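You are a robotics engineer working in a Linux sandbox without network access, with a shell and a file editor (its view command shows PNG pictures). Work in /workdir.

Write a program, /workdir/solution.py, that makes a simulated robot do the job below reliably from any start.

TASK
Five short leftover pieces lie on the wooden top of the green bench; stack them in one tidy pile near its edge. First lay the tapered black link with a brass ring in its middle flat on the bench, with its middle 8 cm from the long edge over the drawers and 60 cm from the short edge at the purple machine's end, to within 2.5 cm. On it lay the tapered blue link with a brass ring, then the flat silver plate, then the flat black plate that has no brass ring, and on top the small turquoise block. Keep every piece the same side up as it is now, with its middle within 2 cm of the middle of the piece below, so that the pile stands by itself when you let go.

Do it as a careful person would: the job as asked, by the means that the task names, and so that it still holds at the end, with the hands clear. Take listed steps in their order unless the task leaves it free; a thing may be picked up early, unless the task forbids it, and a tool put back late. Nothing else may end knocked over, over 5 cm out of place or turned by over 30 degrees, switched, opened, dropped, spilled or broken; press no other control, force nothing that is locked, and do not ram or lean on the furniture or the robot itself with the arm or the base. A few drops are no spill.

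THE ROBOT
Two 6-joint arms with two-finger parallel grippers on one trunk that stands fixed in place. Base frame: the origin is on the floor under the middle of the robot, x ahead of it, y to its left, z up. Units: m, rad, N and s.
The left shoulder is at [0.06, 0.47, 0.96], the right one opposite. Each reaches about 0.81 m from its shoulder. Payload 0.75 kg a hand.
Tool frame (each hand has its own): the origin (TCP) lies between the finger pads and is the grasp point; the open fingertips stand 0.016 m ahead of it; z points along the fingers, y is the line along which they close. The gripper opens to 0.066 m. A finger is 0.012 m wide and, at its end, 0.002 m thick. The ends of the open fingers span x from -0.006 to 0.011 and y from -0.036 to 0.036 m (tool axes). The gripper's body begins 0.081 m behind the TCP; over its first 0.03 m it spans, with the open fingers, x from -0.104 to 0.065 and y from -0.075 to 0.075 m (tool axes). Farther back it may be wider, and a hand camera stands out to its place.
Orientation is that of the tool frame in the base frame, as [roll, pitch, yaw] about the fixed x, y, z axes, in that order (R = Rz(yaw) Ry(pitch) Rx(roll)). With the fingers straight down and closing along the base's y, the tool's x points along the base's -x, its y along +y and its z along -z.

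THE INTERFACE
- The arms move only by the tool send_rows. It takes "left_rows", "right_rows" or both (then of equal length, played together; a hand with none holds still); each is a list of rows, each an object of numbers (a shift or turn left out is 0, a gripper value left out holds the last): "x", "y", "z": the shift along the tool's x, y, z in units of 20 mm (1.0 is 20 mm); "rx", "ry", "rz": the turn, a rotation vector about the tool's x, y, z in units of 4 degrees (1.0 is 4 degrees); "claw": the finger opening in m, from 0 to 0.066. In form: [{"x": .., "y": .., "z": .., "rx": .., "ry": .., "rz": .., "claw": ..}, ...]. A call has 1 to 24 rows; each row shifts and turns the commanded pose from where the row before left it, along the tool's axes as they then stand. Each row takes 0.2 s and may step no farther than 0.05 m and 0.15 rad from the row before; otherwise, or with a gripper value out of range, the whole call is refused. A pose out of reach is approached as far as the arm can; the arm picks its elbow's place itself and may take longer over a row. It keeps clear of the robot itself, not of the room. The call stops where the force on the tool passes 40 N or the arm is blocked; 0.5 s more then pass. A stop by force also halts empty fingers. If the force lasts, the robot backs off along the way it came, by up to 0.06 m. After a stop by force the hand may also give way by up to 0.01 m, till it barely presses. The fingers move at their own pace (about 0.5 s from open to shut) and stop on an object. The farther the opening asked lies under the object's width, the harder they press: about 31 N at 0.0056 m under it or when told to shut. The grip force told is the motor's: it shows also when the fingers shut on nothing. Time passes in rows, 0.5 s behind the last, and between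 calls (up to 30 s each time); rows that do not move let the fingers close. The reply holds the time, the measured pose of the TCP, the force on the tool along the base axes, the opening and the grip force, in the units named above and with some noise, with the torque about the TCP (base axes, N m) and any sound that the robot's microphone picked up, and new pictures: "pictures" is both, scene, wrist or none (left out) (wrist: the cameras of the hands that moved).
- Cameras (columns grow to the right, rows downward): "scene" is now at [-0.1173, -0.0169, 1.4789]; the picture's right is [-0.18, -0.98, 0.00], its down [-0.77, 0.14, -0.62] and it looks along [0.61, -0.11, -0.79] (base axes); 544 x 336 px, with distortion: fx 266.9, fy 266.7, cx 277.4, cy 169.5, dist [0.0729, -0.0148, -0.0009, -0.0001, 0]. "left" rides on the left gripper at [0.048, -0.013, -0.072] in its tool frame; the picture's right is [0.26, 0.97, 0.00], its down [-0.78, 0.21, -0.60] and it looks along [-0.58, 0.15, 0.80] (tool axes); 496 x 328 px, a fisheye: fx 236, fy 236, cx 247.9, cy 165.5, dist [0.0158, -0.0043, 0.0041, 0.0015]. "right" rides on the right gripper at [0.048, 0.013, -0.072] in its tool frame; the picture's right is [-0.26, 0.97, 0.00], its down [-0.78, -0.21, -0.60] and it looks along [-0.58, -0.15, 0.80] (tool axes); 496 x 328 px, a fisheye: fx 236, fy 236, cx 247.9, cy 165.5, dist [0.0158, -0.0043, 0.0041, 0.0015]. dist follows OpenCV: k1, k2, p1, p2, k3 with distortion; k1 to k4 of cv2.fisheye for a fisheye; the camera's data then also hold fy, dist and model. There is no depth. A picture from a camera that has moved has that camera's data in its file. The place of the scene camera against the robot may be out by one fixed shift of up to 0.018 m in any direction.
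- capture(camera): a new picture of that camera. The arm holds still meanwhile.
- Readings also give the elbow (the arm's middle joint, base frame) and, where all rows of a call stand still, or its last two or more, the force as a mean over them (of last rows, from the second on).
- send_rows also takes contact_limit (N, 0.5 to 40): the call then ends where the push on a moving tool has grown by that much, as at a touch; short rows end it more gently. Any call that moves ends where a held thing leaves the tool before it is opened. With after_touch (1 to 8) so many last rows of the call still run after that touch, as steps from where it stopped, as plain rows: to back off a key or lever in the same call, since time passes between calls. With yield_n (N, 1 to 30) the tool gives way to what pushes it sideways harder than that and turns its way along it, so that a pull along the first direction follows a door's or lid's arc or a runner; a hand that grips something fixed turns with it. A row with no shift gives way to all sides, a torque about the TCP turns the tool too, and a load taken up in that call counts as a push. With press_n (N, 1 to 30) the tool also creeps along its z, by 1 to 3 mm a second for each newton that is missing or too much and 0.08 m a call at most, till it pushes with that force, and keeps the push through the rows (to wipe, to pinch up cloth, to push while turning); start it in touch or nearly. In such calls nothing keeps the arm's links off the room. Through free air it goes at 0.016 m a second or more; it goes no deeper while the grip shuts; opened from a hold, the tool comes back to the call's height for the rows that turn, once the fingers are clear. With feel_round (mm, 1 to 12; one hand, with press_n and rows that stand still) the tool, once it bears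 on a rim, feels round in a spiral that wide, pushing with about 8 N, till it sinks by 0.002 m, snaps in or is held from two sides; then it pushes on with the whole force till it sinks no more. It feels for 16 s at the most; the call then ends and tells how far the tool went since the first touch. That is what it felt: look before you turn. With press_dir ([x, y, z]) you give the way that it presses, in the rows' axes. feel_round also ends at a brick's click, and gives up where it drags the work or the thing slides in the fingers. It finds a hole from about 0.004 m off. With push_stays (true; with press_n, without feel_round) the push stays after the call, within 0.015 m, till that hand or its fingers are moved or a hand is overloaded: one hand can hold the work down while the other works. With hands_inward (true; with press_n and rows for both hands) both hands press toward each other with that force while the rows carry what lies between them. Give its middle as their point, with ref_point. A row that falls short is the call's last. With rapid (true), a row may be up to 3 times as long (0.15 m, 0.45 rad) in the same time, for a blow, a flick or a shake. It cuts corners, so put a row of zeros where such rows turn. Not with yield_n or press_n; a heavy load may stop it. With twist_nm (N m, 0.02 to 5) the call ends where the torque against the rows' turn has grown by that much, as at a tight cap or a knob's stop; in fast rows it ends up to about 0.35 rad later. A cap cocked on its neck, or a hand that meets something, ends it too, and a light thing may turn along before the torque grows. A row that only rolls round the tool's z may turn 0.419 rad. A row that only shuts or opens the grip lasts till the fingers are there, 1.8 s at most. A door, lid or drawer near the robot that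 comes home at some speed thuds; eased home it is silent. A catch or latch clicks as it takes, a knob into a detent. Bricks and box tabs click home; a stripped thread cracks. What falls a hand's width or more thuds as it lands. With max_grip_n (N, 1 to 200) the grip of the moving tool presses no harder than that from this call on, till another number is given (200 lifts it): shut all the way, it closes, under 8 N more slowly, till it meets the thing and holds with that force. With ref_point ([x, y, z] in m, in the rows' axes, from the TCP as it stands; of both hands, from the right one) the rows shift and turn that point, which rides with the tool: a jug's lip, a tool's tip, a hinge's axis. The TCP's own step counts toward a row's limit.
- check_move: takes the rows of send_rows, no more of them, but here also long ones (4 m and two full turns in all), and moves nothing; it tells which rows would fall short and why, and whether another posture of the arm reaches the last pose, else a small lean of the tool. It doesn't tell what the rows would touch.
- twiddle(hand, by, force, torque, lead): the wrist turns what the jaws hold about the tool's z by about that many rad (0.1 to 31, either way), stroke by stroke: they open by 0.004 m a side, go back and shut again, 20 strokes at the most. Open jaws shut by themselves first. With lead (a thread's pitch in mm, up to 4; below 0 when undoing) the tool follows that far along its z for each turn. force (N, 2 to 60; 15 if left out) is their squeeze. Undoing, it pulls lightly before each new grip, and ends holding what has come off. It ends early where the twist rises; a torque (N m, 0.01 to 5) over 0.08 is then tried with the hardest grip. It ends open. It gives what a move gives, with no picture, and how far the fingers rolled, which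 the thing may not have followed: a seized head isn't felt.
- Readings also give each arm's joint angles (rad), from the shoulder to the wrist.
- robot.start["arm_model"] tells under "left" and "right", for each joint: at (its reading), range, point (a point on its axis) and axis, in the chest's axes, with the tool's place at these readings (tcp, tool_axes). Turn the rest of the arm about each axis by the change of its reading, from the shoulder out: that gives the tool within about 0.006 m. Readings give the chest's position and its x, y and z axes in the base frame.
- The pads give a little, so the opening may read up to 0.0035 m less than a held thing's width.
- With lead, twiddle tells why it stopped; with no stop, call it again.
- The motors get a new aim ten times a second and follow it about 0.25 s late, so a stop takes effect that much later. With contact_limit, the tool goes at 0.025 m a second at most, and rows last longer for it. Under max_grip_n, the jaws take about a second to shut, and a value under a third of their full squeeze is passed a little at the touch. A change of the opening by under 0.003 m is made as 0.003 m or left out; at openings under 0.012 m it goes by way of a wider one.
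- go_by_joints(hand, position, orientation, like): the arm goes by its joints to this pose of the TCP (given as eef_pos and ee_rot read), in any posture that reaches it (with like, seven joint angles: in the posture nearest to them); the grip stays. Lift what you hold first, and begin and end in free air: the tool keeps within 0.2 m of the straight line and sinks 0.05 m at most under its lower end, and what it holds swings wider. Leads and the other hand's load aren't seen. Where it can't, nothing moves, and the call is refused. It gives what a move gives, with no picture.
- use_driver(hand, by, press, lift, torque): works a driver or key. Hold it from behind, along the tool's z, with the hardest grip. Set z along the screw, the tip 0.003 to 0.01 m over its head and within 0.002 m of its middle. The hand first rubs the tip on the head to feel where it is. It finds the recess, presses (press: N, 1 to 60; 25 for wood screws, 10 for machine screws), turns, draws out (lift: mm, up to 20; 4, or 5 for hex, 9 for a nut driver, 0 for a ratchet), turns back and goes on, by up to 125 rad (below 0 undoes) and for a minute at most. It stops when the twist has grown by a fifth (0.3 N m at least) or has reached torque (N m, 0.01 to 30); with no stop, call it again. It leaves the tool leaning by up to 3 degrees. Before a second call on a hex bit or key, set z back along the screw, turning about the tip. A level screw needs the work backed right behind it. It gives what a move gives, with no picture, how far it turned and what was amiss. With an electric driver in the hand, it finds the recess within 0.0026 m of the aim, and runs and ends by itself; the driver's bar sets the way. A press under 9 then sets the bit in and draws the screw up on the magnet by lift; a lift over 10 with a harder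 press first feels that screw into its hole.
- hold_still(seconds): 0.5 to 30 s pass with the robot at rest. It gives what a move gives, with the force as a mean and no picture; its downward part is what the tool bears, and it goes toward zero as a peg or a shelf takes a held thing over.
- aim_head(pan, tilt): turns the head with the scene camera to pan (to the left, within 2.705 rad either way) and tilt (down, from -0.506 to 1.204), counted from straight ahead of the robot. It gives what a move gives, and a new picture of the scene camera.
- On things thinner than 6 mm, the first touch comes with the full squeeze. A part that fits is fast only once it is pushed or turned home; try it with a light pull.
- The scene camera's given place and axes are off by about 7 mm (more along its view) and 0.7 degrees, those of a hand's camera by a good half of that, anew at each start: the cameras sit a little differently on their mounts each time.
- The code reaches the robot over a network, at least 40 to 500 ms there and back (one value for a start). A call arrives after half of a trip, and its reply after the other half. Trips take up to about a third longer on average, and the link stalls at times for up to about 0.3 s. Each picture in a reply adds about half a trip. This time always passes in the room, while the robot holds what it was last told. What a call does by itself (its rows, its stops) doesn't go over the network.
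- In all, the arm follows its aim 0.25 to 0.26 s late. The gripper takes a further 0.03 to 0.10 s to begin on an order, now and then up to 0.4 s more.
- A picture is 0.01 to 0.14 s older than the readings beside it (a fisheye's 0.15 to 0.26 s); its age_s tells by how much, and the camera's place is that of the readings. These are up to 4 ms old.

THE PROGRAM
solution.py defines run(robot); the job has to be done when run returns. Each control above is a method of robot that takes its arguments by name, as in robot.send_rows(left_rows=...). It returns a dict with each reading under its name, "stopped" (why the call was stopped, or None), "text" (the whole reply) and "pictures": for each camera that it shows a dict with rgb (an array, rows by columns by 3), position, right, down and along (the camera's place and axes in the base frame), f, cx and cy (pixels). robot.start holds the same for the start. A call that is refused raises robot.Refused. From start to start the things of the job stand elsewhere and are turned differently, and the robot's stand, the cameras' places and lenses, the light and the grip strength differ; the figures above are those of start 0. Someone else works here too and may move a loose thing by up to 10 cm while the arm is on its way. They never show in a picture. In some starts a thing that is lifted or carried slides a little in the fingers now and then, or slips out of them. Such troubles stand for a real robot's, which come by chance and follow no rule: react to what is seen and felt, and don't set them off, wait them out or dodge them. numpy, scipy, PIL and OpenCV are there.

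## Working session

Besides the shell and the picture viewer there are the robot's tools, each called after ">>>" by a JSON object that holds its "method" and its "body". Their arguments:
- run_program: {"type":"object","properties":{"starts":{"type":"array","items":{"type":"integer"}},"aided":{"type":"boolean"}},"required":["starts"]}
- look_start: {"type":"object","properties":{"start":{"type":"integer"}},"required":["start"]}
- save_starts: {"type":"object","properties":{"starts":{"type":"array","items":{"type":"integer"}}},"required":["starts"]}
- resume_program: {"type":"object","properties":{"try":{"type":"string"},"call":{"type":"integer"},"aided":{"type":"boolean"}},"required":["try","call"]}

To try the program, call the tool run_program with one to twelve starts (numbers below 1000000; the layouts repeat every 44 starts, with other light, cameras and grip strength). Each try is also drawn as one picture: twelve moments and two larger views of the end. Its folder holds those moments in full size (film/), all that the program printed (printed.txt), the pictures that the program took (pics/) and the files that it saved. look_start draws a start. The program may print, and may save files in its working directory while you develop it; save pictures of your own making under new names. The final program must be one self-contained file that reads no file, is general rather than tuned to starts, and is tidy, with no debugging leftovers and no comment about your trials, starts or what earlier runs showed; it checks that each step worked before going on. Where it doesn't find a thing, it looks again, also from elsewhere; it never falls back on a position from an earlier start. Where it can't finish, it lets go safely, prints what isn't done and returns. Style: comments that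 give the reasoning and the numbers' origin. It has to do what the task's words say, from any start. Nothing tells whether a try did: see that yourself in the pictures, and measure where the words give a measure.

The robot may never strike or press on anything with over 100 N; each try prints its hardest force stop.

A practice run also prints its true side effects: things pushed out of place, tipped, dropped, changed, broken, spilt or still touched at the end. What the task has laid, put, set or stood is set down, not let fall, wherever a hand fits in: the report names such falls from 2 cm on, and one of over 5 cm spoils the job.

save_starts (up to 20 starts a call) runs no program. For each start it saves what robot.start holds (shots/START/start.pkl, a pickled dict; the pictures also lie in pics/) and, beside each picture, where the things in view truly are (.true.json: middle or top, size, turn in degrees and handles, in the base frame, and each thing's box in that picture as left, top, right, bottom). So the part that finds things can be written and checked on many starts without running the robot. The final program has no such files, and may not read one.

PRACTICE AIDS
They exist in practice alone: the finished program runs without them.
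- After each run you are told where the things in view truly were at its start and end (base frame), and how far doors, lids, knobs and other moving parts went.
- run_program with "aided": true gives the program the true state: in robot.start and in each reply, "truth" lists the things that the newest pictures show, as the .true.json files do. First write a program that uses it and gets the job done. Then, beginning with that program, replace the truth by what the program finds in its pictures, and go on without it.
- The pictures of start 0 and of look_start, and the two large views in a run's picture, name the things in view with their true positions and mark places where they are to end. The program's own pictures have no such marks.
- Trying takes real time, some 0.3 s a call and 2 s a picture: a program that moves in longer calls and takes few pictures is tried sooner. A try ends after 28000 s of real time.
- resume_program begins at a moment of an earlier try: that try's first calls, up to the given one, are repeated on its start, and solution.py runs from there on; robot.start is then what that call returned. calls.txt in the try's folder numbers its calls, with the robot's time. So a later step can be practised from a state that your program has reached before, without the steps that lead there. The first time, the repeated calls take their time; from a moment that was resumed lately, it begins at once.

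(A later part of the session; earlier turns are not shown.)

>>> {"method": "run_program", "body": {"starts": [472,473,474,475,476,477,478,479,480,481,482,483], "aided": false}}

```text
start 472: the program ran to its end; ended at 485 s after 240 calls; force stops 0; side effects: none; picture: runs/026_start472/film.png
truly, at the start (base frame, m): rocker link middle [0.347, -0.002, 0.908], turned 90.0 degrees; wheel bench middle [0.594, 0.25, 0.45], turned -90.0 degrees; rocker link middle [0.463, 0.062, 0.908], turned 90.0 degrees; brake adapter middle [0.435, -0.119, 0.905], turned 90.0 degrees; brake adapter middle [0.446, 0.382, 0.905], turned -180.0 degrees; hose block middle [0.613, 0.161, 0.91], turned 90.0 degrees; spoke tension meter middle [0.46, 0.55, 0.91], turned -90.0 degrees; rotor feeler middle [0.664, 0.125, 0.995], slid to 0.0 (shut 0.0, open 0.02); spoke clamp jaw middle [0.472, -0.33, 0.965], slid to 0.0 (shut 0.0, open 0.034); wheel bench upper right drawer middle [0.491, -0.114, 0.714], slid to 0.0 (shut 0.0, open 0.38); rotor on the gauge middle [0.747, 0.067, 1.05], turned to 0.0 degrees (shut 0.0, open 360.0); thread rolling die middle [0.514, -0.404, 0.962], turned to 0.0 degrees (shut 0.0, open 360.0); rag middle [0.68, -0.147, 0.903], its own corners [[0.749, -0.217, 0.906], [0.751, -0.079, 0.905], [0.612, -0.076, 0.903], [0.61, -0.215, 0.904]], 100% lying open
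truly, at the end (base frame, m): rocker link middle [0.334, 0.047, 0.908], turned 90.0 degrees; wheel bench middle [0.594, 0.25, 0.45], turned -90.0 degrees; rocker link middle [0.336, 0.046, 0.924], turned 90.0 degrees; brake adapter middle [0.336, 0.046, 0.937], turned 90.0 degrees; brake adapter middle [0.335, 0.045, 0.947], turned 90.0 degrees; hose block middle [0.336, 0.043, 0.962], turned 90.0 degrees; red spoke key middle [0.35, 0.75, 0.904], turned -70.0 degrees; rim feeler middle [0.538, 0.83, 1.09], slid to 0.0 (shut 0.0, open 0.02); spoke tension meter middle [0.46, 0.55, 0.91], turned -90.0 degrees; spoke threader crank middle [0.5, -0.503, 0.944], turned to 0.0 degrees (shut 0.0, open 360.0); thread rolling die middle [0.514, -0.404, 0.962], turned to 0.0 degrees (shut 0.0, open 360.0)
truly, parts that move: rotor feeler slides from 0 (shut) to 20 (open) mm: 0 at the start, 0 to 0 on the way, 0 at the end; spoke clamp jaw slides from 0 (shut) to 34 (open) mm: 0 at the start, 0 to 0 on the way, 0 at the end; wheel bench upper right drawer slides from 0 (shut) to 380 (open) mm: 0 at the start, 0 to 0 on the way, 0 at the end; rotor on the gauge turns from 0 (shut) to 360 (open) degrees: 0 at the start, 0 to 0 on the way, 0 at the end; thread rolling die turns from 0 (shut) to 360 (open) degrees: 0 at the start, 0 to 0 on the way, 0 at the end; rim feeler slides from 0 (shut) to 20 (open) mm: 0 at the start, 0 to 0 on the way, 0 at the end; spoke threader crank turns from 0 (shut) to 360 (open) degrees: 0 at the start, 0 to 0 on the way, 0 at the end; spoke clamp lever turns from 0 (shut) to 60 (open) degrees: 0 at the start, 0 to 0 on the way, 0 at the end
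The pile stands.

start 473: the program ran to its end; ended at 542 s after 223 calls; force stops 0; side effects: none; picture: runs/026_start473/film.png
truly, at the start (base frame, m): rocker link middle [0.484, 0.153, 0.908], turned 90.0 degrees; wheel bench middle [0.694, 0.3, 0.45], turned -90.0 degrees; rocker link middle [0.544, 0.302, 0.908], turned 90.0 degrees; brake adapter middle [0.453, -0.134, 0.905], turned 90.0 degrees; brake adapter middle [0.408, 0.427, 0.905], turned -180.0 degrees; hose block middle [0.63, 0.205, 0.91], turned 90.0 degrees; spoke clamp jaw middle [0.572, -0.28, 0.965], slid to 0.0 (shut 0.0, open 0.034); spoke tension meter middle [0.45, 0.623, 0.91], turned -90.0 degrees; spoke clamp lever middle [0.64, -0.28, 1.002], turned to 0.0 degrees (shut 0.0, open 60.0)
truly, at the end (base frame, m): rocker link middle [0.433, 0.101, 0.908], turned 90.0 degrees; wheel bench middle [0.694, 0.3, 0.45], turned -90.0 degrees; rocker link middle [0.433, 0.1, 0.924], turned 91.0 degrees; brake adapter middle [0.43, 0.101, 0.937], turned 91.0 degrees; brake adapter middle [0.429, 0.1, 0.947], turned 91.0 degrees; hose block middle [0.428, 0.102, 0.962], turned 90.0 degrees; spoke tension meter middle [0.45, 0.623, 0.91], turned -90.0 degrees; red spoke key middle [0.45, 0.8, 0.904], turned -70.0 degrees; rim feeler middle [0.638, 0.88, 1.09], slid to 0.0 (shut 0.0, open 0.02)
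truly, parts that move: spoke clamp jaw slides from 0 (shut) to 34 (open) mm: 0 at the start, 0 to 0 on the way, 0 at the end; spoke clamp lever turns from 0 (shut) to 60 (open) degrees: 0 at the start, 0 to 0 on the way, 0 at the end; spoke threader crank turns from 0 (shut) to 360 (open) degrees: 0 at the start, 0 to 0 on the way, 0 at the end; rim feeler slides from 0 (shut) to 20 (open) mm: 0 at the start, 0 to 0 on the way, 0 at the end; rotor feeler slides from 0 (shut) to 20 (open) mm: 0 at the start, 0 to 0 on the way, 0 at the end; rotor on the gauge turns from 0 (shut) to 360 (open) degrees: 0 at the start, 0 to 0 on the way, 0 at the end; wheel bench upper right drawer slides from 0 (shut) to 380 (open) mm: 0 at the start, 0 to 0 on the way, 0 at the end; wheel bench lower right drawer slides from 0 (shut) to 380 (open) mm: 0 at the start, 0 to 0 on the way, 0 at the end
Setback: the silver plate isn't where it was
The pile stands.

start 474: the program ran to its end; ended at 641 s after 283 calls; force stops 0; side effects: none; picture: runs/026_start474/film.png
truly, at the start (base frame, m): rocker link middle [0.375, -0.04, 0.908], turned 90.0 degrees; wheel bench middle [0.644, 0.2, 0.45], turned -90.0 degrees; rocker link middle [0.358, 0.176, 0.908], turned 90.0 degrees; brake adapter middle [0.488, -0.359, 0.905], turned 90.0 degrees; brake adapter middle [0.536, 0.327, 0.905], turned -180.0 degrees; hose block middle [0.605, -0.077, 0.91], turned 90.0 degrees; spoke clamp jaw middle [0.522, -0.38, 0.965], slid to 0.0 (shut 0.0, open 0.034); spoke tension meter middle [0.487, 0.5, 0.91], turned -90.0 degrees; gauge needle middle [0.722, 0.095, 1.07], turned to 135.0 degrees (shut 0.0, open 270.0); rotor feeler middle [0.714, 0.075, 0.995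], slid to 0.0 (shut 0.0, open 0.02); wheel bench upper right drawer middle [0.541, -0.164, 0.714], slid to 0.0 (shut 0.0, open 0.38)
truly, at the end (base frame, m): rocker link middle [0.387, 0.003, 0.908], turned 90.0 degrees; wheel bench middle [0.644, 0.2, 0.45], turned -90.0 degrees; rocker link middle [0.389, 0.002, 0.924], turned 89.0 degrees; brake adapter middle [0.39, 0.002, 0.937], turned 90.0 degrees; brake adapter middle [0.392, 0.0, 0.947], turned 90.0 degrees; hose block middle [0.391, 0.002, 0.962], turned 90.0 degrees; red spoke key middle [0.4, 0.7, 0.904], turned -70.0 degrees; rim feeler middle [0.588, 0.78, 1.09], slid to 0.0 (shut 0.0, open 0.02); spoke tension meter middle [0.487, 0.5, 0.91], turned -90.0 degrees; spoke threader crank middle [0.55, -0.553, 0.944], turned to 0.0 degrees (shut 0.0, open 360.0); thread rolling die middle [0.564, -0.454, 0.962], turned to 0.0 degrees (shut 0.0, open 360.0)
truly, parts that move: spoke clamp jaw slides from 0 (shut) to 34 (open) mm: 0 at the start, 0 to 0 on the way, 0 at the end; gauge needle turns from 0 (shut) to 270 (open) degrees: 135 at the start, 135 to 135 on the way, 135 at the end; rotor feeler slides from 0 (shut) to 20 (open) mm: 0 at the start, 0 to 0 on the way, 0 at the end; wheel bench upper right drawer slides from 0 (shut) to 380 (open) mm: 0 at the start, 0 to 0 on the way, 0 at the end; thread rolling die turns from 0 (shut) to 360 (open) degrees: 0 at the start, 0 to 0 on the way, 0 at the end; spoke threader crank turns from 0 (shut) to 360 (open) degrees: 0 at the start, 0 to 0 on the way, 0 at the end; rim feeler slides from 0 (shut) to 20 (open) mm: 0 at the start, 0 to 0 on the way, 0 at the end; spoke clamp lever turns from 0 (shut) to 60 (open) degrees: 0 at the start, 0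 to 0 on the way, 0 at the end
The pile stands.

start 475: the program ran to its end; ended at 390 s after 206 calls; force stops 0; side effects: none; picture: runs/026_start475/film.png
truly, at the start (base frame, m): rocker link middle [0.503, -0.023, 0.908], turned 90.0 degrees; wheel bench middle [0.644, 0.25, 0.45], turned -90.0 degrees; rocker link middle [0.473, 0.149, 0.908], turned 90.0 degrees; brake adapter middle [0.341, -0.056, 0.905], turned 90.0 degrees; brake adapter middle [0.39, 0.439, 0.905], turned -180.0 degrees; hose block middle [0.592, 0.129, 0.91], turned 90.0 degrees; spoke threader crank middle [0.55, -0.503, 0.944], turned to 0.0 degrees (shut 0.0, open 360.0); thread rolling die middle [0.565, -0.404, 0.962], turned to 0.0 degrees (shut 0.0, open 360.0); spoke clamp jaw middle [0.522, -0.33, 0.965], slid to 0.0 (shut 0.0, open 0.034); spoke clamp lever middle [0.59, -0.33, 1.002], turned to 0.0 degrees (shut 0.0, open 60.0); gauge needle middle [0.722, 0.145, 1.07], turned to 135.0 degrees (shut 0.0, open 270.0); rotor feeler middle [0.714, 0.125, 0.995], slid to 0.0 (shut 0.0, open 0.02); spoke tension meter middle [0.4, 0.642, 0.91], turned -90.0 degrees
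truly, at the end (base frame, m): rocker link middle [0.383, 0.05, 0.908], turned 91.0 degrees; wheel bench middle [0.644, 0.25, 0.45], turned -90.0 degrees; rocker link middle [0.384, 0.049, 0.924], turned 91.0 degrees; brake adapter middle [0.387, 0.047, 0.937], turned 91.0 degrees; brake adapter middle [0.389, 0.047, 0.947], turned -89.0 degrees; hose block middle [0.389, 0.045, 0.962], turned 92.0 degrees; spoke tension meter middle [0.4, 0.642, 0.91], turned -90.0 degrees; red spoke key middle [0.4, 0.75, 0.904], turned -70.0 degrees; rim feeler middle [0.588, 0.83, 1.09], slid to 0.0 (shut 0.0, open 0.02); spoke threader crank middle [0.55, -0.503, 0.944], turned to 0.0 degrees (shut 0.0, open 360.0)
truly, parts that move: spoke threader crank turns from 0 (shut) to 360 (open) degrees: 0 at the start, 0 to 0 on the way, 0 at the end; thread rolling die turns from 0 (shut) to 360 (open) degrees: 0 at the start, 0 to 0 on the way, 0 at the end; spoke clamp jaw slides from 0 (shut) to 34 (open) mm: 0 at the start, 0 to 0 on the way, 0 at the end; spoke clamp lever turns from 0 (shut) to 60 (open) degrees: 0 at the start, 0 to 0 on the way, 0 at the end; gauge needle turns from 0 (shut) to 270 (open) degrees: 135 at the start, 135 to 135 on the way, 135 at the end; rotor feeler slides from 0 (shut) to 20 (open) mm: 0 at the start, 0 to 0 on the way, 0 at the end; rim feeler slides from 0 (shut) to 20 (open) mm: 0 at the start, 0 to 0 on the way, 0 at the end; rotor on the gauge turns from 0 (shut) to 360 (open) degrees: 0 at the start, 0 to 0 on the way, 0 at the end
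The pile stands.

start 476: the program ran to its end; ended at 587 s after 302 calls; force stops 0; side effects: none; picture: runs/026_start476/film.png
truly, at the start (base frame, m): rocker link middle [0.379, -0.032, 0.908], turned 90.0 degrees; wheel bench middle [0.644, 0.3, 0.45], turned -90.0 degrees; rocker link middle [0.505, 0.095, 0.908], turned 90.0 degrees; brake adapter middle [0.465, -0.151, 0.905], turned 90.0 degrees; brake adapter middle [0.517, 0.237, 0.905], turned -180.0 degrees; hose block middle [0.602, 0.046, 0.91], turned 90.0 degrees; spoke clamp jaw middle [0.522, -0.28, 0.965], slid to 0.0 (shut 0.0, open 0.034); gauge needle middle [0.722, 0.195, 1.07], turned to 135.0 degrees (shut 0.0, open 270.0); spoke clamp lever middle [0.59, -0.28, 1.002], turned to 0.0 degrees (shut 0.0, open 60.0); rotor feeler middle [0.714, 0.175, 0.995], slid to 0.0 (shut 0.0, open 0.02); spoke tension meter middle [0.466, 0.6, 0.91], turned -90.0 degrees; wheel bench upper right drawer middle [0.541, -0.064, 0.714], slid to 0.0 (shut 0.0, open 0.38)
truly, at the end (base frame, m): rocker link middle [0.384, 0.1, 0.908], turned 91.0 degrees; wheel bench middle [0.644, 0.3, 0.45], turned -90.0 degrees; rocker link middle [0.383, 0.096, 0.924], turned 90.0 degrees; brake adapter middle [0.384, 0.095, 0.937], turned 90.0 degrees; brake adapter middle [0.385, 0.095, 0.947], turned -90.0 degrees; hose block middle [0.384, 0.093, 0.962], turned 90.0 degrees; red spoke key middle [0.4, 0.8, 0.904], turned -70.0 degrees; spoke tension meter middle [0.466, 0.6, 0.91], turned -90.0 degrees; rim feeler middle [0.588, 0.88, 1.09], slid to 0.0 (shut 0.0, open 0.02); spoke threader crank middle [0.55, -0.453, 0.944], turned to 0.0 degrees (shut 0.0, open 360.0)
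truly, parts that move: spoke clamp jaw slides from 0 (shut) to 34 (open) mm: 0 at the start, 0 to 0 on the way, 0 at the end; gauge needle turns from 0 (shut) to 270 (open) degrees: 135 at the start, 135 to 135 on the way, 135 at the end; spoke clamp lever turns from 0 (shut) to 60 (open) degrees: 0 at the start, 0 to 0 on the way, 0 at the end; rotor feeler slides from 0 (shut) to 20 (open) mm: 0 at the start, 0 to 0 on the way, 0 at the end; wheel bench upper right drawer slides from 0 (shut) to 380 (open) mm: 0 at the start, 0 to 0 on the way, 0 at the end; rim feeler slides from 0 (shut) to 20 (open) mm: 0 at the start, 0 to 0 on the way, 0 at the end; spoke threader crank turns from 0 (shut) to 360 (open) degrees: 0 at the start, 0 to 0 on the way, 0 at the end; thread rolling die turns from 0 (shut) to 360 (open) degrees: 0 at the start, 0 to 0 on the way, 0 at the end
Setback: the black plate isn't where it was
Setback: stopped in row 6 (left hand): the held thing left the tool; the commanded pose is now the measured one
The pile stands.

start 477: the program ran to its end; ended at 538 s after 248 calls; force stops 0; side effects: none; picture: runs/026_start477/film.png
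truly, at the start (base frame, m): rocker link middle [0.302, 0.051, 0.908], turned 90.0 degrees; wheel bench middle [0.594, 0.25, 0.45], turned -90.0 degrees; rocker link middle [0.442, 0.21, 0.908], turned 90.0 degrees; brake adapter middle [0.342, -0.225, 0.905], turned 90.0 degrees; brake adapter middle [0.487, 0.329, 0.905], turned -180.0 degrees; hose block middle [0.607, 0.123, 0.91], turned 90.0 degrees; spoke tension meter middle [0.391, 0.55, 0.91], turned -90.0 degrees; rotor feeler middle [0.664, 0.125, 0.995], slid to 0.0 (shut 0.0, open 0.02); spoke clamp jaw middle [0.472, -0.33, 0.965], slid to 0.0 (shut 0.0, open 0.034); wheel bench upper right drawer middle [0.491, -0.114, 0.714], slid to 0.0 (shut 0.0, open 0.38); thread rolling die middle [0.515, -0.404, 0.962], turned to 0.0 degrees (shut 0.0, open 360.0); rotor on the gauge middle [0.747, 0.067, 1.05], turned to 0.0 degrees (shut 0.0, open 360.0); rag middle [0.68, -0.147, 0.903], its own corners [[0.749, -0.216, 0.906], [0.751, -0.079, 0.905], [0.613, -0.076, 0.903], [0.61, -0.215, 0.904]], 100% lying open
truly, at the end (base frame, m): rocker link middle [0.331, 0.05, 0.908], turned 92.0 degrees; wheel bench middle [0.594, 0.25, 0.45], turned -90.0 degrees; rocker link middle [0.33, 0.048, 0.924], turned 92.0 degrees; brake adapter middle [0.331, 0.049, 0.937], turned 91.0 degrees; brake adapter middle [0.329, 0.049, 0.947], turned 91.0 degrees; hose block middle [0.331, 0.046, 0.962], turned 91.0 degrees; red spoke key middle [0.35, 0.75, 0.904], turned -70.0 degrees; spoke tension meter middle [0.391, 0.55, 0.91], turned -90.0 degrees; rim feeler middle [0.538, 0.83, 1.09], slid to 0.0 (shut 0.0, open 0.02); spoke threader crank middle [0.5, -0.503, 0.944], turned to 0.0 degrees (shut 0.0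, open 360.0)
truly, parts that move: rotor feeler slides from 0 (shut) to 20 (open) mm: 0 at the start, 0 to 0 on the way, 0 at the end; spoke clamp jaw slides from 0 (shut) to 34 (open) mm: 0 at the start, 0 to 0 on the way, 0 at the end; wheel bench upper right drawer slides from 0 (shut) to 380 (open) mm: 0 at the start, 0 to 0 on the way, 0 at the end; thread rolling die turns from 0 (shut) to 360 (open) degrees: 0 at the start, 0 to 0 on the way, 0 at the end; rotor on the gauge turns from 0 (shut) to 360 (open) degrees: 0 at the start, 0 to 0 on the way, 0 at the end; rim feeler slides from 0 (shut) to 20 (open) mm: 0 at the start, 0 to 0 on the way, 0 at the end; spoke threader crank turns from 0 (shut) to 360 (open) degrees: 0 at the start, 0 to 0 on the way, 0 at the end; spoke clamp lever turns from 0 (shut) to 60 (open) degrees: 0 at the start, 0 to 0 on the way, 0 at the end
Setback: the silver plate isn't where it was
Setback: no clear way for the turquoise block
The pile stands.

start 478: the program ran to its end; ended at 397 s after 203 calls; force stops 0; side effects: none; picture: runs/026_start478/film.png
truly, at the start (base frame, m): rocker link middle [0.478, -0.058, 0.908], turned 90.0 degrees; wheel bench middle [0.644, 0.2, 0.45], turned -90.0 degrees; rocker link middle [0.421, 0.158, 0.908], turned 90.0 degrees; brake adapter middle [0.386, -0.142, 0.905], turned 90.0 degrees; brake adapter middle [0.494, 0.205, 0.905], turned -180.0 degrees; hose block middle [0.611, 0.035, 0.91], turned 90.0 degrees; spoke threader crank middle [0.55, -0.553, 0.944], turned to 0.0 degrees (shut 0.0, open 360.0); spoke clamp jaw middle [0.522, -0.38, 0.965], slid to 0.0 (shut 0.0, open 0.034); spoke clamp lever middle [0.59, -0.38, 1.002], turned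 to 0.0 degrees (shut 0.0, open 60.0); gauge needle middle [0.722, 0.095, 1.07], turned to 135.0 degrees (shut 0.0, open 270.0); rotor feeler middle [0.714, 0.075, 0.995], slid to 0.0 (shut 0.0, open 0.02); spoke tension meter middle [0.4, 0.563, 0.91], turned -90.0 degrees
truly, at the end (base frame, m): rocker link middle [0.383, 0.001, 0.908], turned 90.0 degrees; wheel bench middle [0.644, 0.2, 0.45], turned -90.0 degrees; rocker link middle [0.385, 0.0, 0.924], turned 90.0 degrees; brake adapter middle [0.387, 0.001, 0.937], turned 90.0 degrees; brake adapter middle [0.389, 0.0, 0.947], turned 90.0 degrees; hose block middle [0.389, 0.003, 0.962], turned 90.0 degrees; red spoke key middle [0.4, 0.7, 0.904], turned -70.0 degrees; spoke tension meter middle [0.4, 0.563, 0.91], turned -90.0 degrees; rim feeler middle [0.588, 0.78, 1.09], slid to 0.0 (shut 0.0, open 0.02); spoke threader crank middle [0.55, -0.553, 0.944], turned to 0.0 degrees (shut 0.0, open 360.0)
truly, parts that move: spoke threader crank turns from 0 (shut) to 360 (open) degrees: 0 at the start, 0 to 0 on the way, 0 at the end; spoke clamp jaw slides from 0 (shut) to 34 (open) mm: 0 at the start, 0 to 0 on the way, 0 at the end; spoke clamp lever turns from 0 (shut) to 60 (open) degrees: 0 at the start, 0 to 0 on the way, 0 at the end; gauge needle turns from 0 (shut) to 270 (open) degrees: 135 at the start, 135 to 135 on the way, 135 at the end; rotor feeler slides from 0 (shut) to 20 (open) mm: 0 at the start, 0 to 0 on the way, 0 at the end; rim feeler slides from 0 (shut) to 20 (open) mm: 0 at the start, 0 to 0 on the way, 0 at the end; thread rolling die turns from 0 (shut) to 360 (open) degrees: 0 at the start, 0 to 0 on the way, 0 at the end; rotor on the gauge turns from 0 (shut) to 360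 (open) degrees: 0 at the start, 0 to 0 on the way, 0 at the end
The pile stands.

start 479: the program ran to its end; ended at 502 s after 259 calls; force stops 0; side effects: brake adapter tipped; picture: runs/026_start479/film.png
truly, at the start (base frame, m): rocker link middle [0.508, -0.103, 0.908], turned 90.0 degrees; wheel bench middle [0.694, 0.15, 0.45], turned -90.0 degrees; rocker link middle [0.417, 0.139, 0.908], turned 90.0 degrees; brake adapter middle [0.522, -0.329, 0.905], turned 90.0 degrees; brake adapter middle [0.493, 0.181, 0.905], turned -180.0 degrees; hose block middle [0.639, -0.135, 0.91], turned 90.0 degrees; spoke clamp jaw middle [0.572, -0.43, 0.965], slid to 0.0 (shut 0.0, open 0.034); spoke clamp lever middle [0.64, -0.43, 1.002], turned to 0.0 degrees (shut 0.0, open 60.0)
truly, at the end (base frame, m): rocker link middle [0.433, -0.048, 0.908], turned 90.0 degrees; wheel bench middle [0.694, 0.15, 0.45], turned -90.0 degrees; rocker link middle [0.432, -0.047, 0.924], turned 90.0 degrees; brake adapter middle [0.437, -0.049, 0.937], turned 85.0 degrees; brake adapter middle [0.389, -0.046, 0.92], turned 87.0 degrees; hose block middle [0.447, -0.051, 0.952], turned 99.0 degrees; red spoke key middle [0.45, 0.65, 0.904], turned -70.0 degrees; rim feeler middle [0.638, 0.73, 1.09], slid to 0.0 (shut 0.0, open 0.02); spoke threader crank middle [0.6, -0.603, 0.944], turned to 0.0 degrees (shut 0.0, open 360.0); spoke tension meter middle [0.532, 0.45, 0.91], turned -90.0 degrees
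truly, parts that move: spoke clamp jaw slides from 0 (shut) to 34 (open) mm: 0 at the start, 0 to 0 on the way, 0 at the end; spoke clamp lever turns from 0 (shut) to 60 (open) degrees: 0 at the start, 0 to 0 on the way, 0 at the end; rim feeler slides from 0 (shut) to 20 (open) mm: 0 at the start, 0 to 0 on the way, 0 at the end; spoke threader crank turns from 0 (shut) to 360 (open) degrees: 0 at the start, 0 to 0 on the way, 0 at the end; thread rolling die turns from 0 (shut) to 360 (open) degrees: 0 at the start, 0 to 0 on the way, 0 at the end; rotor feeler slides from 0 (shut) to 20 (open) mm: 0 at the start, 0 to 0 on the way, 0 at the end; rotor on the gauge turns from 0 (shut) to 360 (open) degrees: 0 at the start, 0 to 0 on the way, 0 at the end; wheel bench upper right drawer slides from 0 (shut) to 380 (open) mm: 0 at the start, 0 to 0 on the way, 0 at the end
The pile stands.

start 480: the program ran to its end; ended at 463 s after 252 calls; force stops 0; side effects: none; picture: runs/026_start480/film.png
truly, at the start (base frame, m): rocker link middle [0.57, 0.089, 0.908], turned 90.0 degrees; wheel bench middle [0.694, 0.3, 0.45], turned -90.0 degrees; rocker link middle [0.364, 0.291, 0.908], turned 90.0 degrees; brake adapter middle [0.411, -0.106, 0.905], turned 90.0 degrees; brake adapter middle [0.519, 0.337, 0.905], turned -180.0 degrees; hose block middle [0.5, 0.21, 0.91], turned 90.0 degrees; spoke threader crank middle [0.6, -0.453, 0.944], turned to 0.0 degrees (shut 0.0, open 360.0); spoke clamp jaw middle [0.572, -0.28, 0.965], slid to 0.0 (shut 0.0, open 0.034); spoke clamp lever middle [0.64, -0.28, 1.002], turned to 0.0 degrees (shut 0.0, open 60.0); gauge needle middle [0.772, 0.195, 1.07], turned to 135.0 degrees (shut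 0.0, open 270.0); rotor feeler middle [0.764, 0.175, 0.995], slid to 0.0 (shut 0.0, open 0.02)
truly, at the end (base frame, m): rocker link middle [0.434, 0.1, 0.908], turned 90.0 degrees; wheel bench middle [0.694, 0.3, 0.45], turned -90.0 degrees; rocker link middle [0.434, 0.1, 0.924], turned 90.0 degrees; brake adapter middle [0.436, 0.099, 0.937], turned 90.0 degrees; brake adapter middle [0.439, 0.1, 0.947], turned 90.0 degrees; hose block middle [0.439, 0.099, 0.962], turned 89.0 degrees; spoke tension meter middle [0.45, 0.696, 0.91], turned -90.0 degrees; red spoke key middle [0.45, 0.8, 0.904], turned -70.0 degrees
truly, parts that move: spoke threader crank turns from 0 (shut) to 360 (open) degrees: 0 at the start, 0 to 0 on the way, 0 at the end; spoke clamp jaw slides from 0 (shut) to 34 (open) mm: 0 at the start, 0 to 0 on the way, 0 at the end; spoke clamp lever turns from 0 (shut) to 60 (open) degrees: 0 at the start, 0 to 0 on the way, 0 at the end; gauge needle turns from 0 (shut) to 270 (open) degrees: 135 at the start, 135 to 135 on the way, 135 at the end; rotor feeler slides from 0 (shut) to 20 (open) mm: 0 at the start, 0 to 0 on the way, 0 at the end; rim feeler slides from 0 (shut) to 20 (open) mm: 0 at the start, 0 to 0 on the way, 0 at the end; rotor on the gauge turns from 0 (shut) to 360 (open) degrees: 0 at the start, 0 to 0 on the way, 0 at the end; wheel bench upper right drawer slides from 0 (shut) to 380 (open) mm: 0 at the start, 0 to 0 on the way, 0 at the end
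Setback: stopped in row 5 (left hand): the held thing left the tool; the commanded pose is now the measured one
Setback: stopped in row 5 (left hand): the held thing left the tool; the commanded pose is now the measured one
The pile stands.

start 481: the program ran to its end; ended at 409 s after 176 calls; force stops 0; side effects: brake adapter tipped; picture: runs/026_start481/film.png
truly, at the start (base frame, m): rocker link middle [0.445, -0.065, 0.908], turned 90.0 degrees; wheel bench middle [0.644, 0.1, 0.45], turned -90.0 degrees; rocker link middle [0.387, 0.095, 0.908], turned 90.0 degrees; brake adapter middle [0.466, -0.208, 0.905], turned 90.0 degrees; brake adapter middle [0.594, 0.081, 0.905], turned -180.0 degrees; hose block middle [0.526, -0.041, 0.91], turned 90.0 degrees; spoke tension meter middle [0.506, 0.4, 0.91], turned -90.0 degrees; gauge needle middle [0.722, -0.005, 1.07], turned to 135.0 degrees (shut 0.0, open 270.0); rotor feeler middle [0.714, -0.025, 0.995], slid to 0.0 (shut 0.0, open 0.02)
truly, at the end (base frame, m): rocker link middle [0.383, -0.095, 0.908], turned 89.0 degrees; wheel bench middle [0.644, 0.1, 0.45], turned -90.0 degrees; rocker link middle [0.383, -0.098, 0.924], turned 89.0 degrees; brake adapter middle [0.35, -0.063, 0.92], turned 86.0 degrees; brake adapter middle [0.594, 0.081, 0.905], turned -180.0 degrees; hose block middle [0.526, -0.041, 0.91], turned 90.0 degrees; red spoke key middle [0.4, 0.6, 0.904], turned -70.0 degrees; rim feeler middle [0.588, 0.68, 1.09], slid to 0.0 (shut 0.0, open 0.02); spoke threader crank middle [0.55, -0.653, 0.944], turned to 0.0 degrees (shut 0.0, open 360.0); gauge needle middle [0.597, 0.68, 1.167], turned to 135.0 degrees (shut 0.0, open 270.0); spoke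 clamp jaw middle [0.522, -0.48, 0.965], slid to 0.0 (shut 0.0, open 0.034); thread rolling die middle [0.565, -0.554, 0.962], turned to 0.0 degrees (shut 0.0, open 360.0); spoke clamp lever middle [0.59, -0.48, 1.002], turned to 0.0 degrees (shut 0.0, open 60.0)
truly, parts that move: gauge needle turns from 0 (shut) to 270 (open) degrees: 135 at the start, 135 to 135 on the way, 135 at the end; rotor feeler slides from 0 (shut) to 20 (open) mm: 0 at the start, 0 to 0 on the way, 0 at the end; rim feeler slides from 0 (shut) to 20 (open) mm: 0 at the start, 0 to 0 on the way, 0 at the end; spoke threader crank turns from 0 (shut) to 360 (open) degrees: 0 at the start, 0 to 0 on the way, 0 at the end; spoke clamp lever turns from 0 (shut) to 60 (open) degrees: 0 at the start, 0 to 0 on the way, 0 at the end; spoke clamp jaw slides from 0 (shut) to 34 (open) mm: 0 at the start, 0 to 0 on the way, 0 at the end; thread rolling die turns from 0 (shut) to 360 (open) degrees: 0 at the start, 0 to 0 on the way, 0 at the end; rotor on the gauge turns from 0 (shut) to 360 (open) degrees: 0 at the start, 0 to 0 on the way, 0 at the end
Setback: stopped in row 10 (right hand): the held thing left the tool; the commanded pose is now the measured one
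Stopped: the silver plate can't be found
Not in place: silver plate, black plate, turquoise block

start 482: the program ran to its end; ended at 493 s after 264 calls; force stops 0; side effects: none; picture: runs/026_start482/film.png
truly, at the start (base frame, m): rocker link middle [0.524, -0.093, 0.908], turned 90.0 degrees; wheel bench middle [0.694, 0.25, 0.45], turned -90.0 degrees; rocker link middle [0.436, 0.209, 0.908], turned 90.0 degrees; brake adapter middle [0.413, -0.222, 0.905], turned 90.0 degrees; brake adapter middle [0.461, 0.298, 0.905], turned -180.0 degrees; hose block middle [0.563, 0.077, 0.91], turned 90.0 degrees; spoke clamp jaw middle [0.572, -0.33, 0.965], slid to 0.0 (shut 0.0, open 0.034)
truly, at the end (base frame, m): rocker link middle [0.432, 0.053, 0.908], turned 90.0 degrees; wheel bench middle [0.694, 0.25, 0.45], turned -90.0 degrees; rocker link middle [0.432, 0.051, 0.924], turned 90.0 degrees; brake adapter middle [0.433, 0.053, 0.937], turned 89.0 degrees; brake adapter middle [0.44, 0.053, 0.947], turned -90.0 degrees; hose block middle [0.442, 0.052, 0.962], turned 91.0 degrees; red spoke key middle [0.45, 0.75, 0.904], turned -70.0 degrees; spoke tension meter middle [0.45, 0.586, 0.91], turned -90.0 degrees; rim feeler middle [0.638, 0.83, 1.09], slid to 0.0 (shut 0.0, open 0.02)
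truly, parts that move: spoke clamp jaw slides from 0 (shut) to 34 (open) mm: 0 at the start, 0 to 0 on the way, 0 at the end; rim feeler slides from 0 (shut) to 20 (open) mm: 0 at the start, 0 to 0 on the way, 0 at the end; spoke threader crank turns from 0 (shut) to 360 (open) degrees: 0 at the start, 0 to 0 on the way, 0 at the end; thread rolling die turns from 0 (shut) to 360 (open) degrees: 0 at the start, 0 to 0 on the way, 0 at the end; spoke clamp lever turns from 0 (shut) to 60 (open) degrees: 0 at the start, 0 to 0 on the way, 0 at the end; rotor feeler slides from 0 (shut) to 20 (open) mm: 0 at the start, 0 to 0 on the way, 0 at the end; wheel bench upper right drawer slides from 0 (shut) to 380 (open) mm: 0 at the start, 0 to 0 on the way, 0 at the end; rotor on the gauge turns from 0 (shut) to 360 (open) degrees: 0 at the start, 0 to 0 on the way, 0 at the end
Setback: the silver plate isn't where it was
The pile stands.

start 483: the program ran to its end; ended at 447 s after 229 calls; force stops 1, the hardest at 40 N; side effects: none; picture: runs/026_start483/film.png
truly, at the start (base frame, m): rocker link middle [0.379, -0.021, 0.908], turned 90.0 degrees; wheel bench middle [0.694, 0.3, 0.45], turned -90.0 degrees; rocker link middle [0.546, 0.191, 0.908], turned 90.0 degrees; brake adapter middle [0.482, -0.187, 0.905], turned 90.0 degrees; brake adapter middle [0.387, 0.238, 0.905], turned -180.0 degrees; hose block middle [0.57, 0.088, 0.91], turned 90.0 degrees; spoke tension meter middle [0.487, 0.6, 0.91], turned -90.0 degrees; spoke clamp lever middle [0.64, -0.28, 1.002], turned to 0.0 degrees (shut 0.0, open 60.0); gauge needle middle [0.772, 0.195, 1.07], turned to 135.0 degrees (shut 0.0, open 270.0); rotor feeler middle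 [0.764, 0.175, 0.995], slid to 0.0 (shut 0.0, open 0.02)
truly, at the end (base frame, m): rocker link middle [0.435, 0.097, 0.908], turned 90.0 degrees; wheel bench middle [0.694, 0.3, 0.45], turned -90.0 degrees; rocker link middle [0.437, 0.096, 0.924], turned 90.0 degrees; brake adapter middle [0.438, 0.094, 0.937], turned 90.0 degrees; brake adapter middle [0.439, 0.093, 0.947], turned -90.0 degrees; hose block middle [0.439, 0.092, 0.962], turned 90.0 degrees; red spoke key middle [0.45, 0.8, 0.904], turned -70.0 degrees; spoke tension meter middle [0.487, 0.6, 0.91], turned -90.0 degrees
truly, parts that move: spoke clamp lever turns from 0 (shut) to 60 (open) degrees: 0 at the start, 0 to 0 on the way, 0 at the end; gauge needle turns from 0 (shut) to 270 (open) degrees: 135 at the start, 135 to 135 on the way, 135 at the end; rotor feeler slides from 0 (shut) to 20 (open) mm: 0 at the start, 0 to 0 on the way, 0 at the end; spoke threader crank turns from 0 (shut) to 360 (open) degrees: 0 at the start, 0 to 0 on the way, 0 at the end; rim feeler slides from 0 (shut) to 20 (open) mm: 0 at the start, 0 to 0 on the way, 0 at the end; spoke clamp jaw slides from 0 (shut) to 34 (open) mm: 0 at the start, 0 to 0 on the way, 0 at the end; wheel bench upper right drawer slides from 0 (shut) to 380 (open) mm: 0 at the start, 0 to 0 on the way, 0 at the end; thread rolling die turns from 0 (shut) to 360 (open) degrees: 0 at the start, 0 to 0 on the way, 0 at the end
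Setback: the black link isn't where it was
The pile stands.
```

```bash
cd /workdir; wc -l /tmp/cov/a1.txt; grep -E "FAIL" /tmp/cov/a1.txt | cut -c1-200; grep -c SLIDE /tmp/cov/a1.txt; tail -2 /tmp/cov/a1.txt | cut -c1-150
```

```text
391 /tmp/cov/a1.txt
1 19 4 (340,544) 76 turquoise block:NONE | FAIL
1 26 4 (380,553) 81 turquoise block:NONE | FAIL
1 39 4 (366,475) 99 turquoise block:NONE | FAIL
22
2 33 1 (164,743) 86 blul l l0 e1.01
2 34 4 (296,579) 94 turb l l-45 s34 e0.42 STOP(0.22,0.70) k2/2 | turb l l30 e0.87 k0/3
```

```bash
cd /workdir; ls; ls src dev runs | head -120; wc -l src/*; cp -r src dev/src_026 2>/dev/null; ls runs/026_start479; cat runs/026_start479/printed.txt
```

```text
build
build.sh
dev
pics
runs
shots
solution.py
src
start0
tab.py
dev:
a1.py
a10.py
a11.py
a12.py
a13.py
a2.py
a3.py
a4.py
a5.py
a6.py
a7.py
a7.txt
a8.py
a9.py
a_drift.py
a_lag.py
a_lag2.py
boxes.txt
brief.sh
calls.py
dbg.py
drops.py
ed.py
exp2.py
exp3.py
exp4.py
explib.py
geo.py
geo0.py
gt.pkl
harness.py
layouts.py
like.py
look.py
old
sends.py
show.py
snap.py
src_013
src_016
src_017
src_018
src_019
src_021
t_a.py
t_alias.py
t_alias2.py
t_b.py
t_block.py
t_c.py
t_cal.py
t_cal2.py
t_cmp.py
t_cover.py
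t_d.py
t_diff.py
t_e.py
t_f.py
t_fall.py
t_foot.py
t_g.py
t_h.py
t_map.py
t_one.py
t_over.py
t_pile.py
t_plan.py
t_search.py
t_seq.py
t_track.py
t_transit.py
t_vis.py
t_want.py
t_want2.py
truth.py
unused.py
vis0.py
zoom.py

runs:
002_start1
003_start0
004_start0
004_start1
004_start10
004_start11
004_start13
004_start17
004_start2
004_start5
004_start7
004_start9
005_start10
005_start13
006_start10
006_start13
007_start0
008_start3
009_start0
009_start1
009_start5
009_start6
010_start0
010_start1
010_start5
011_start0
011_start1
011_start13
011_start9
012_start11
012_start13
012_start14
012_start19
012_start8
012_start9
013_start46
013_start48
013_start49
013_start50
   21 src/00_head.py
  114 src/10_geometry.py
   58 src/20_things.py
  289 src/30_vision.py
  270 src/40_arm.py
  325 src/50_world.py
  291 src/60_plan.py
  298 src/70_job.py
 1666 total
calls.txt
film
film.png
pics
printed.txt
solution.py
The pile stands.
```

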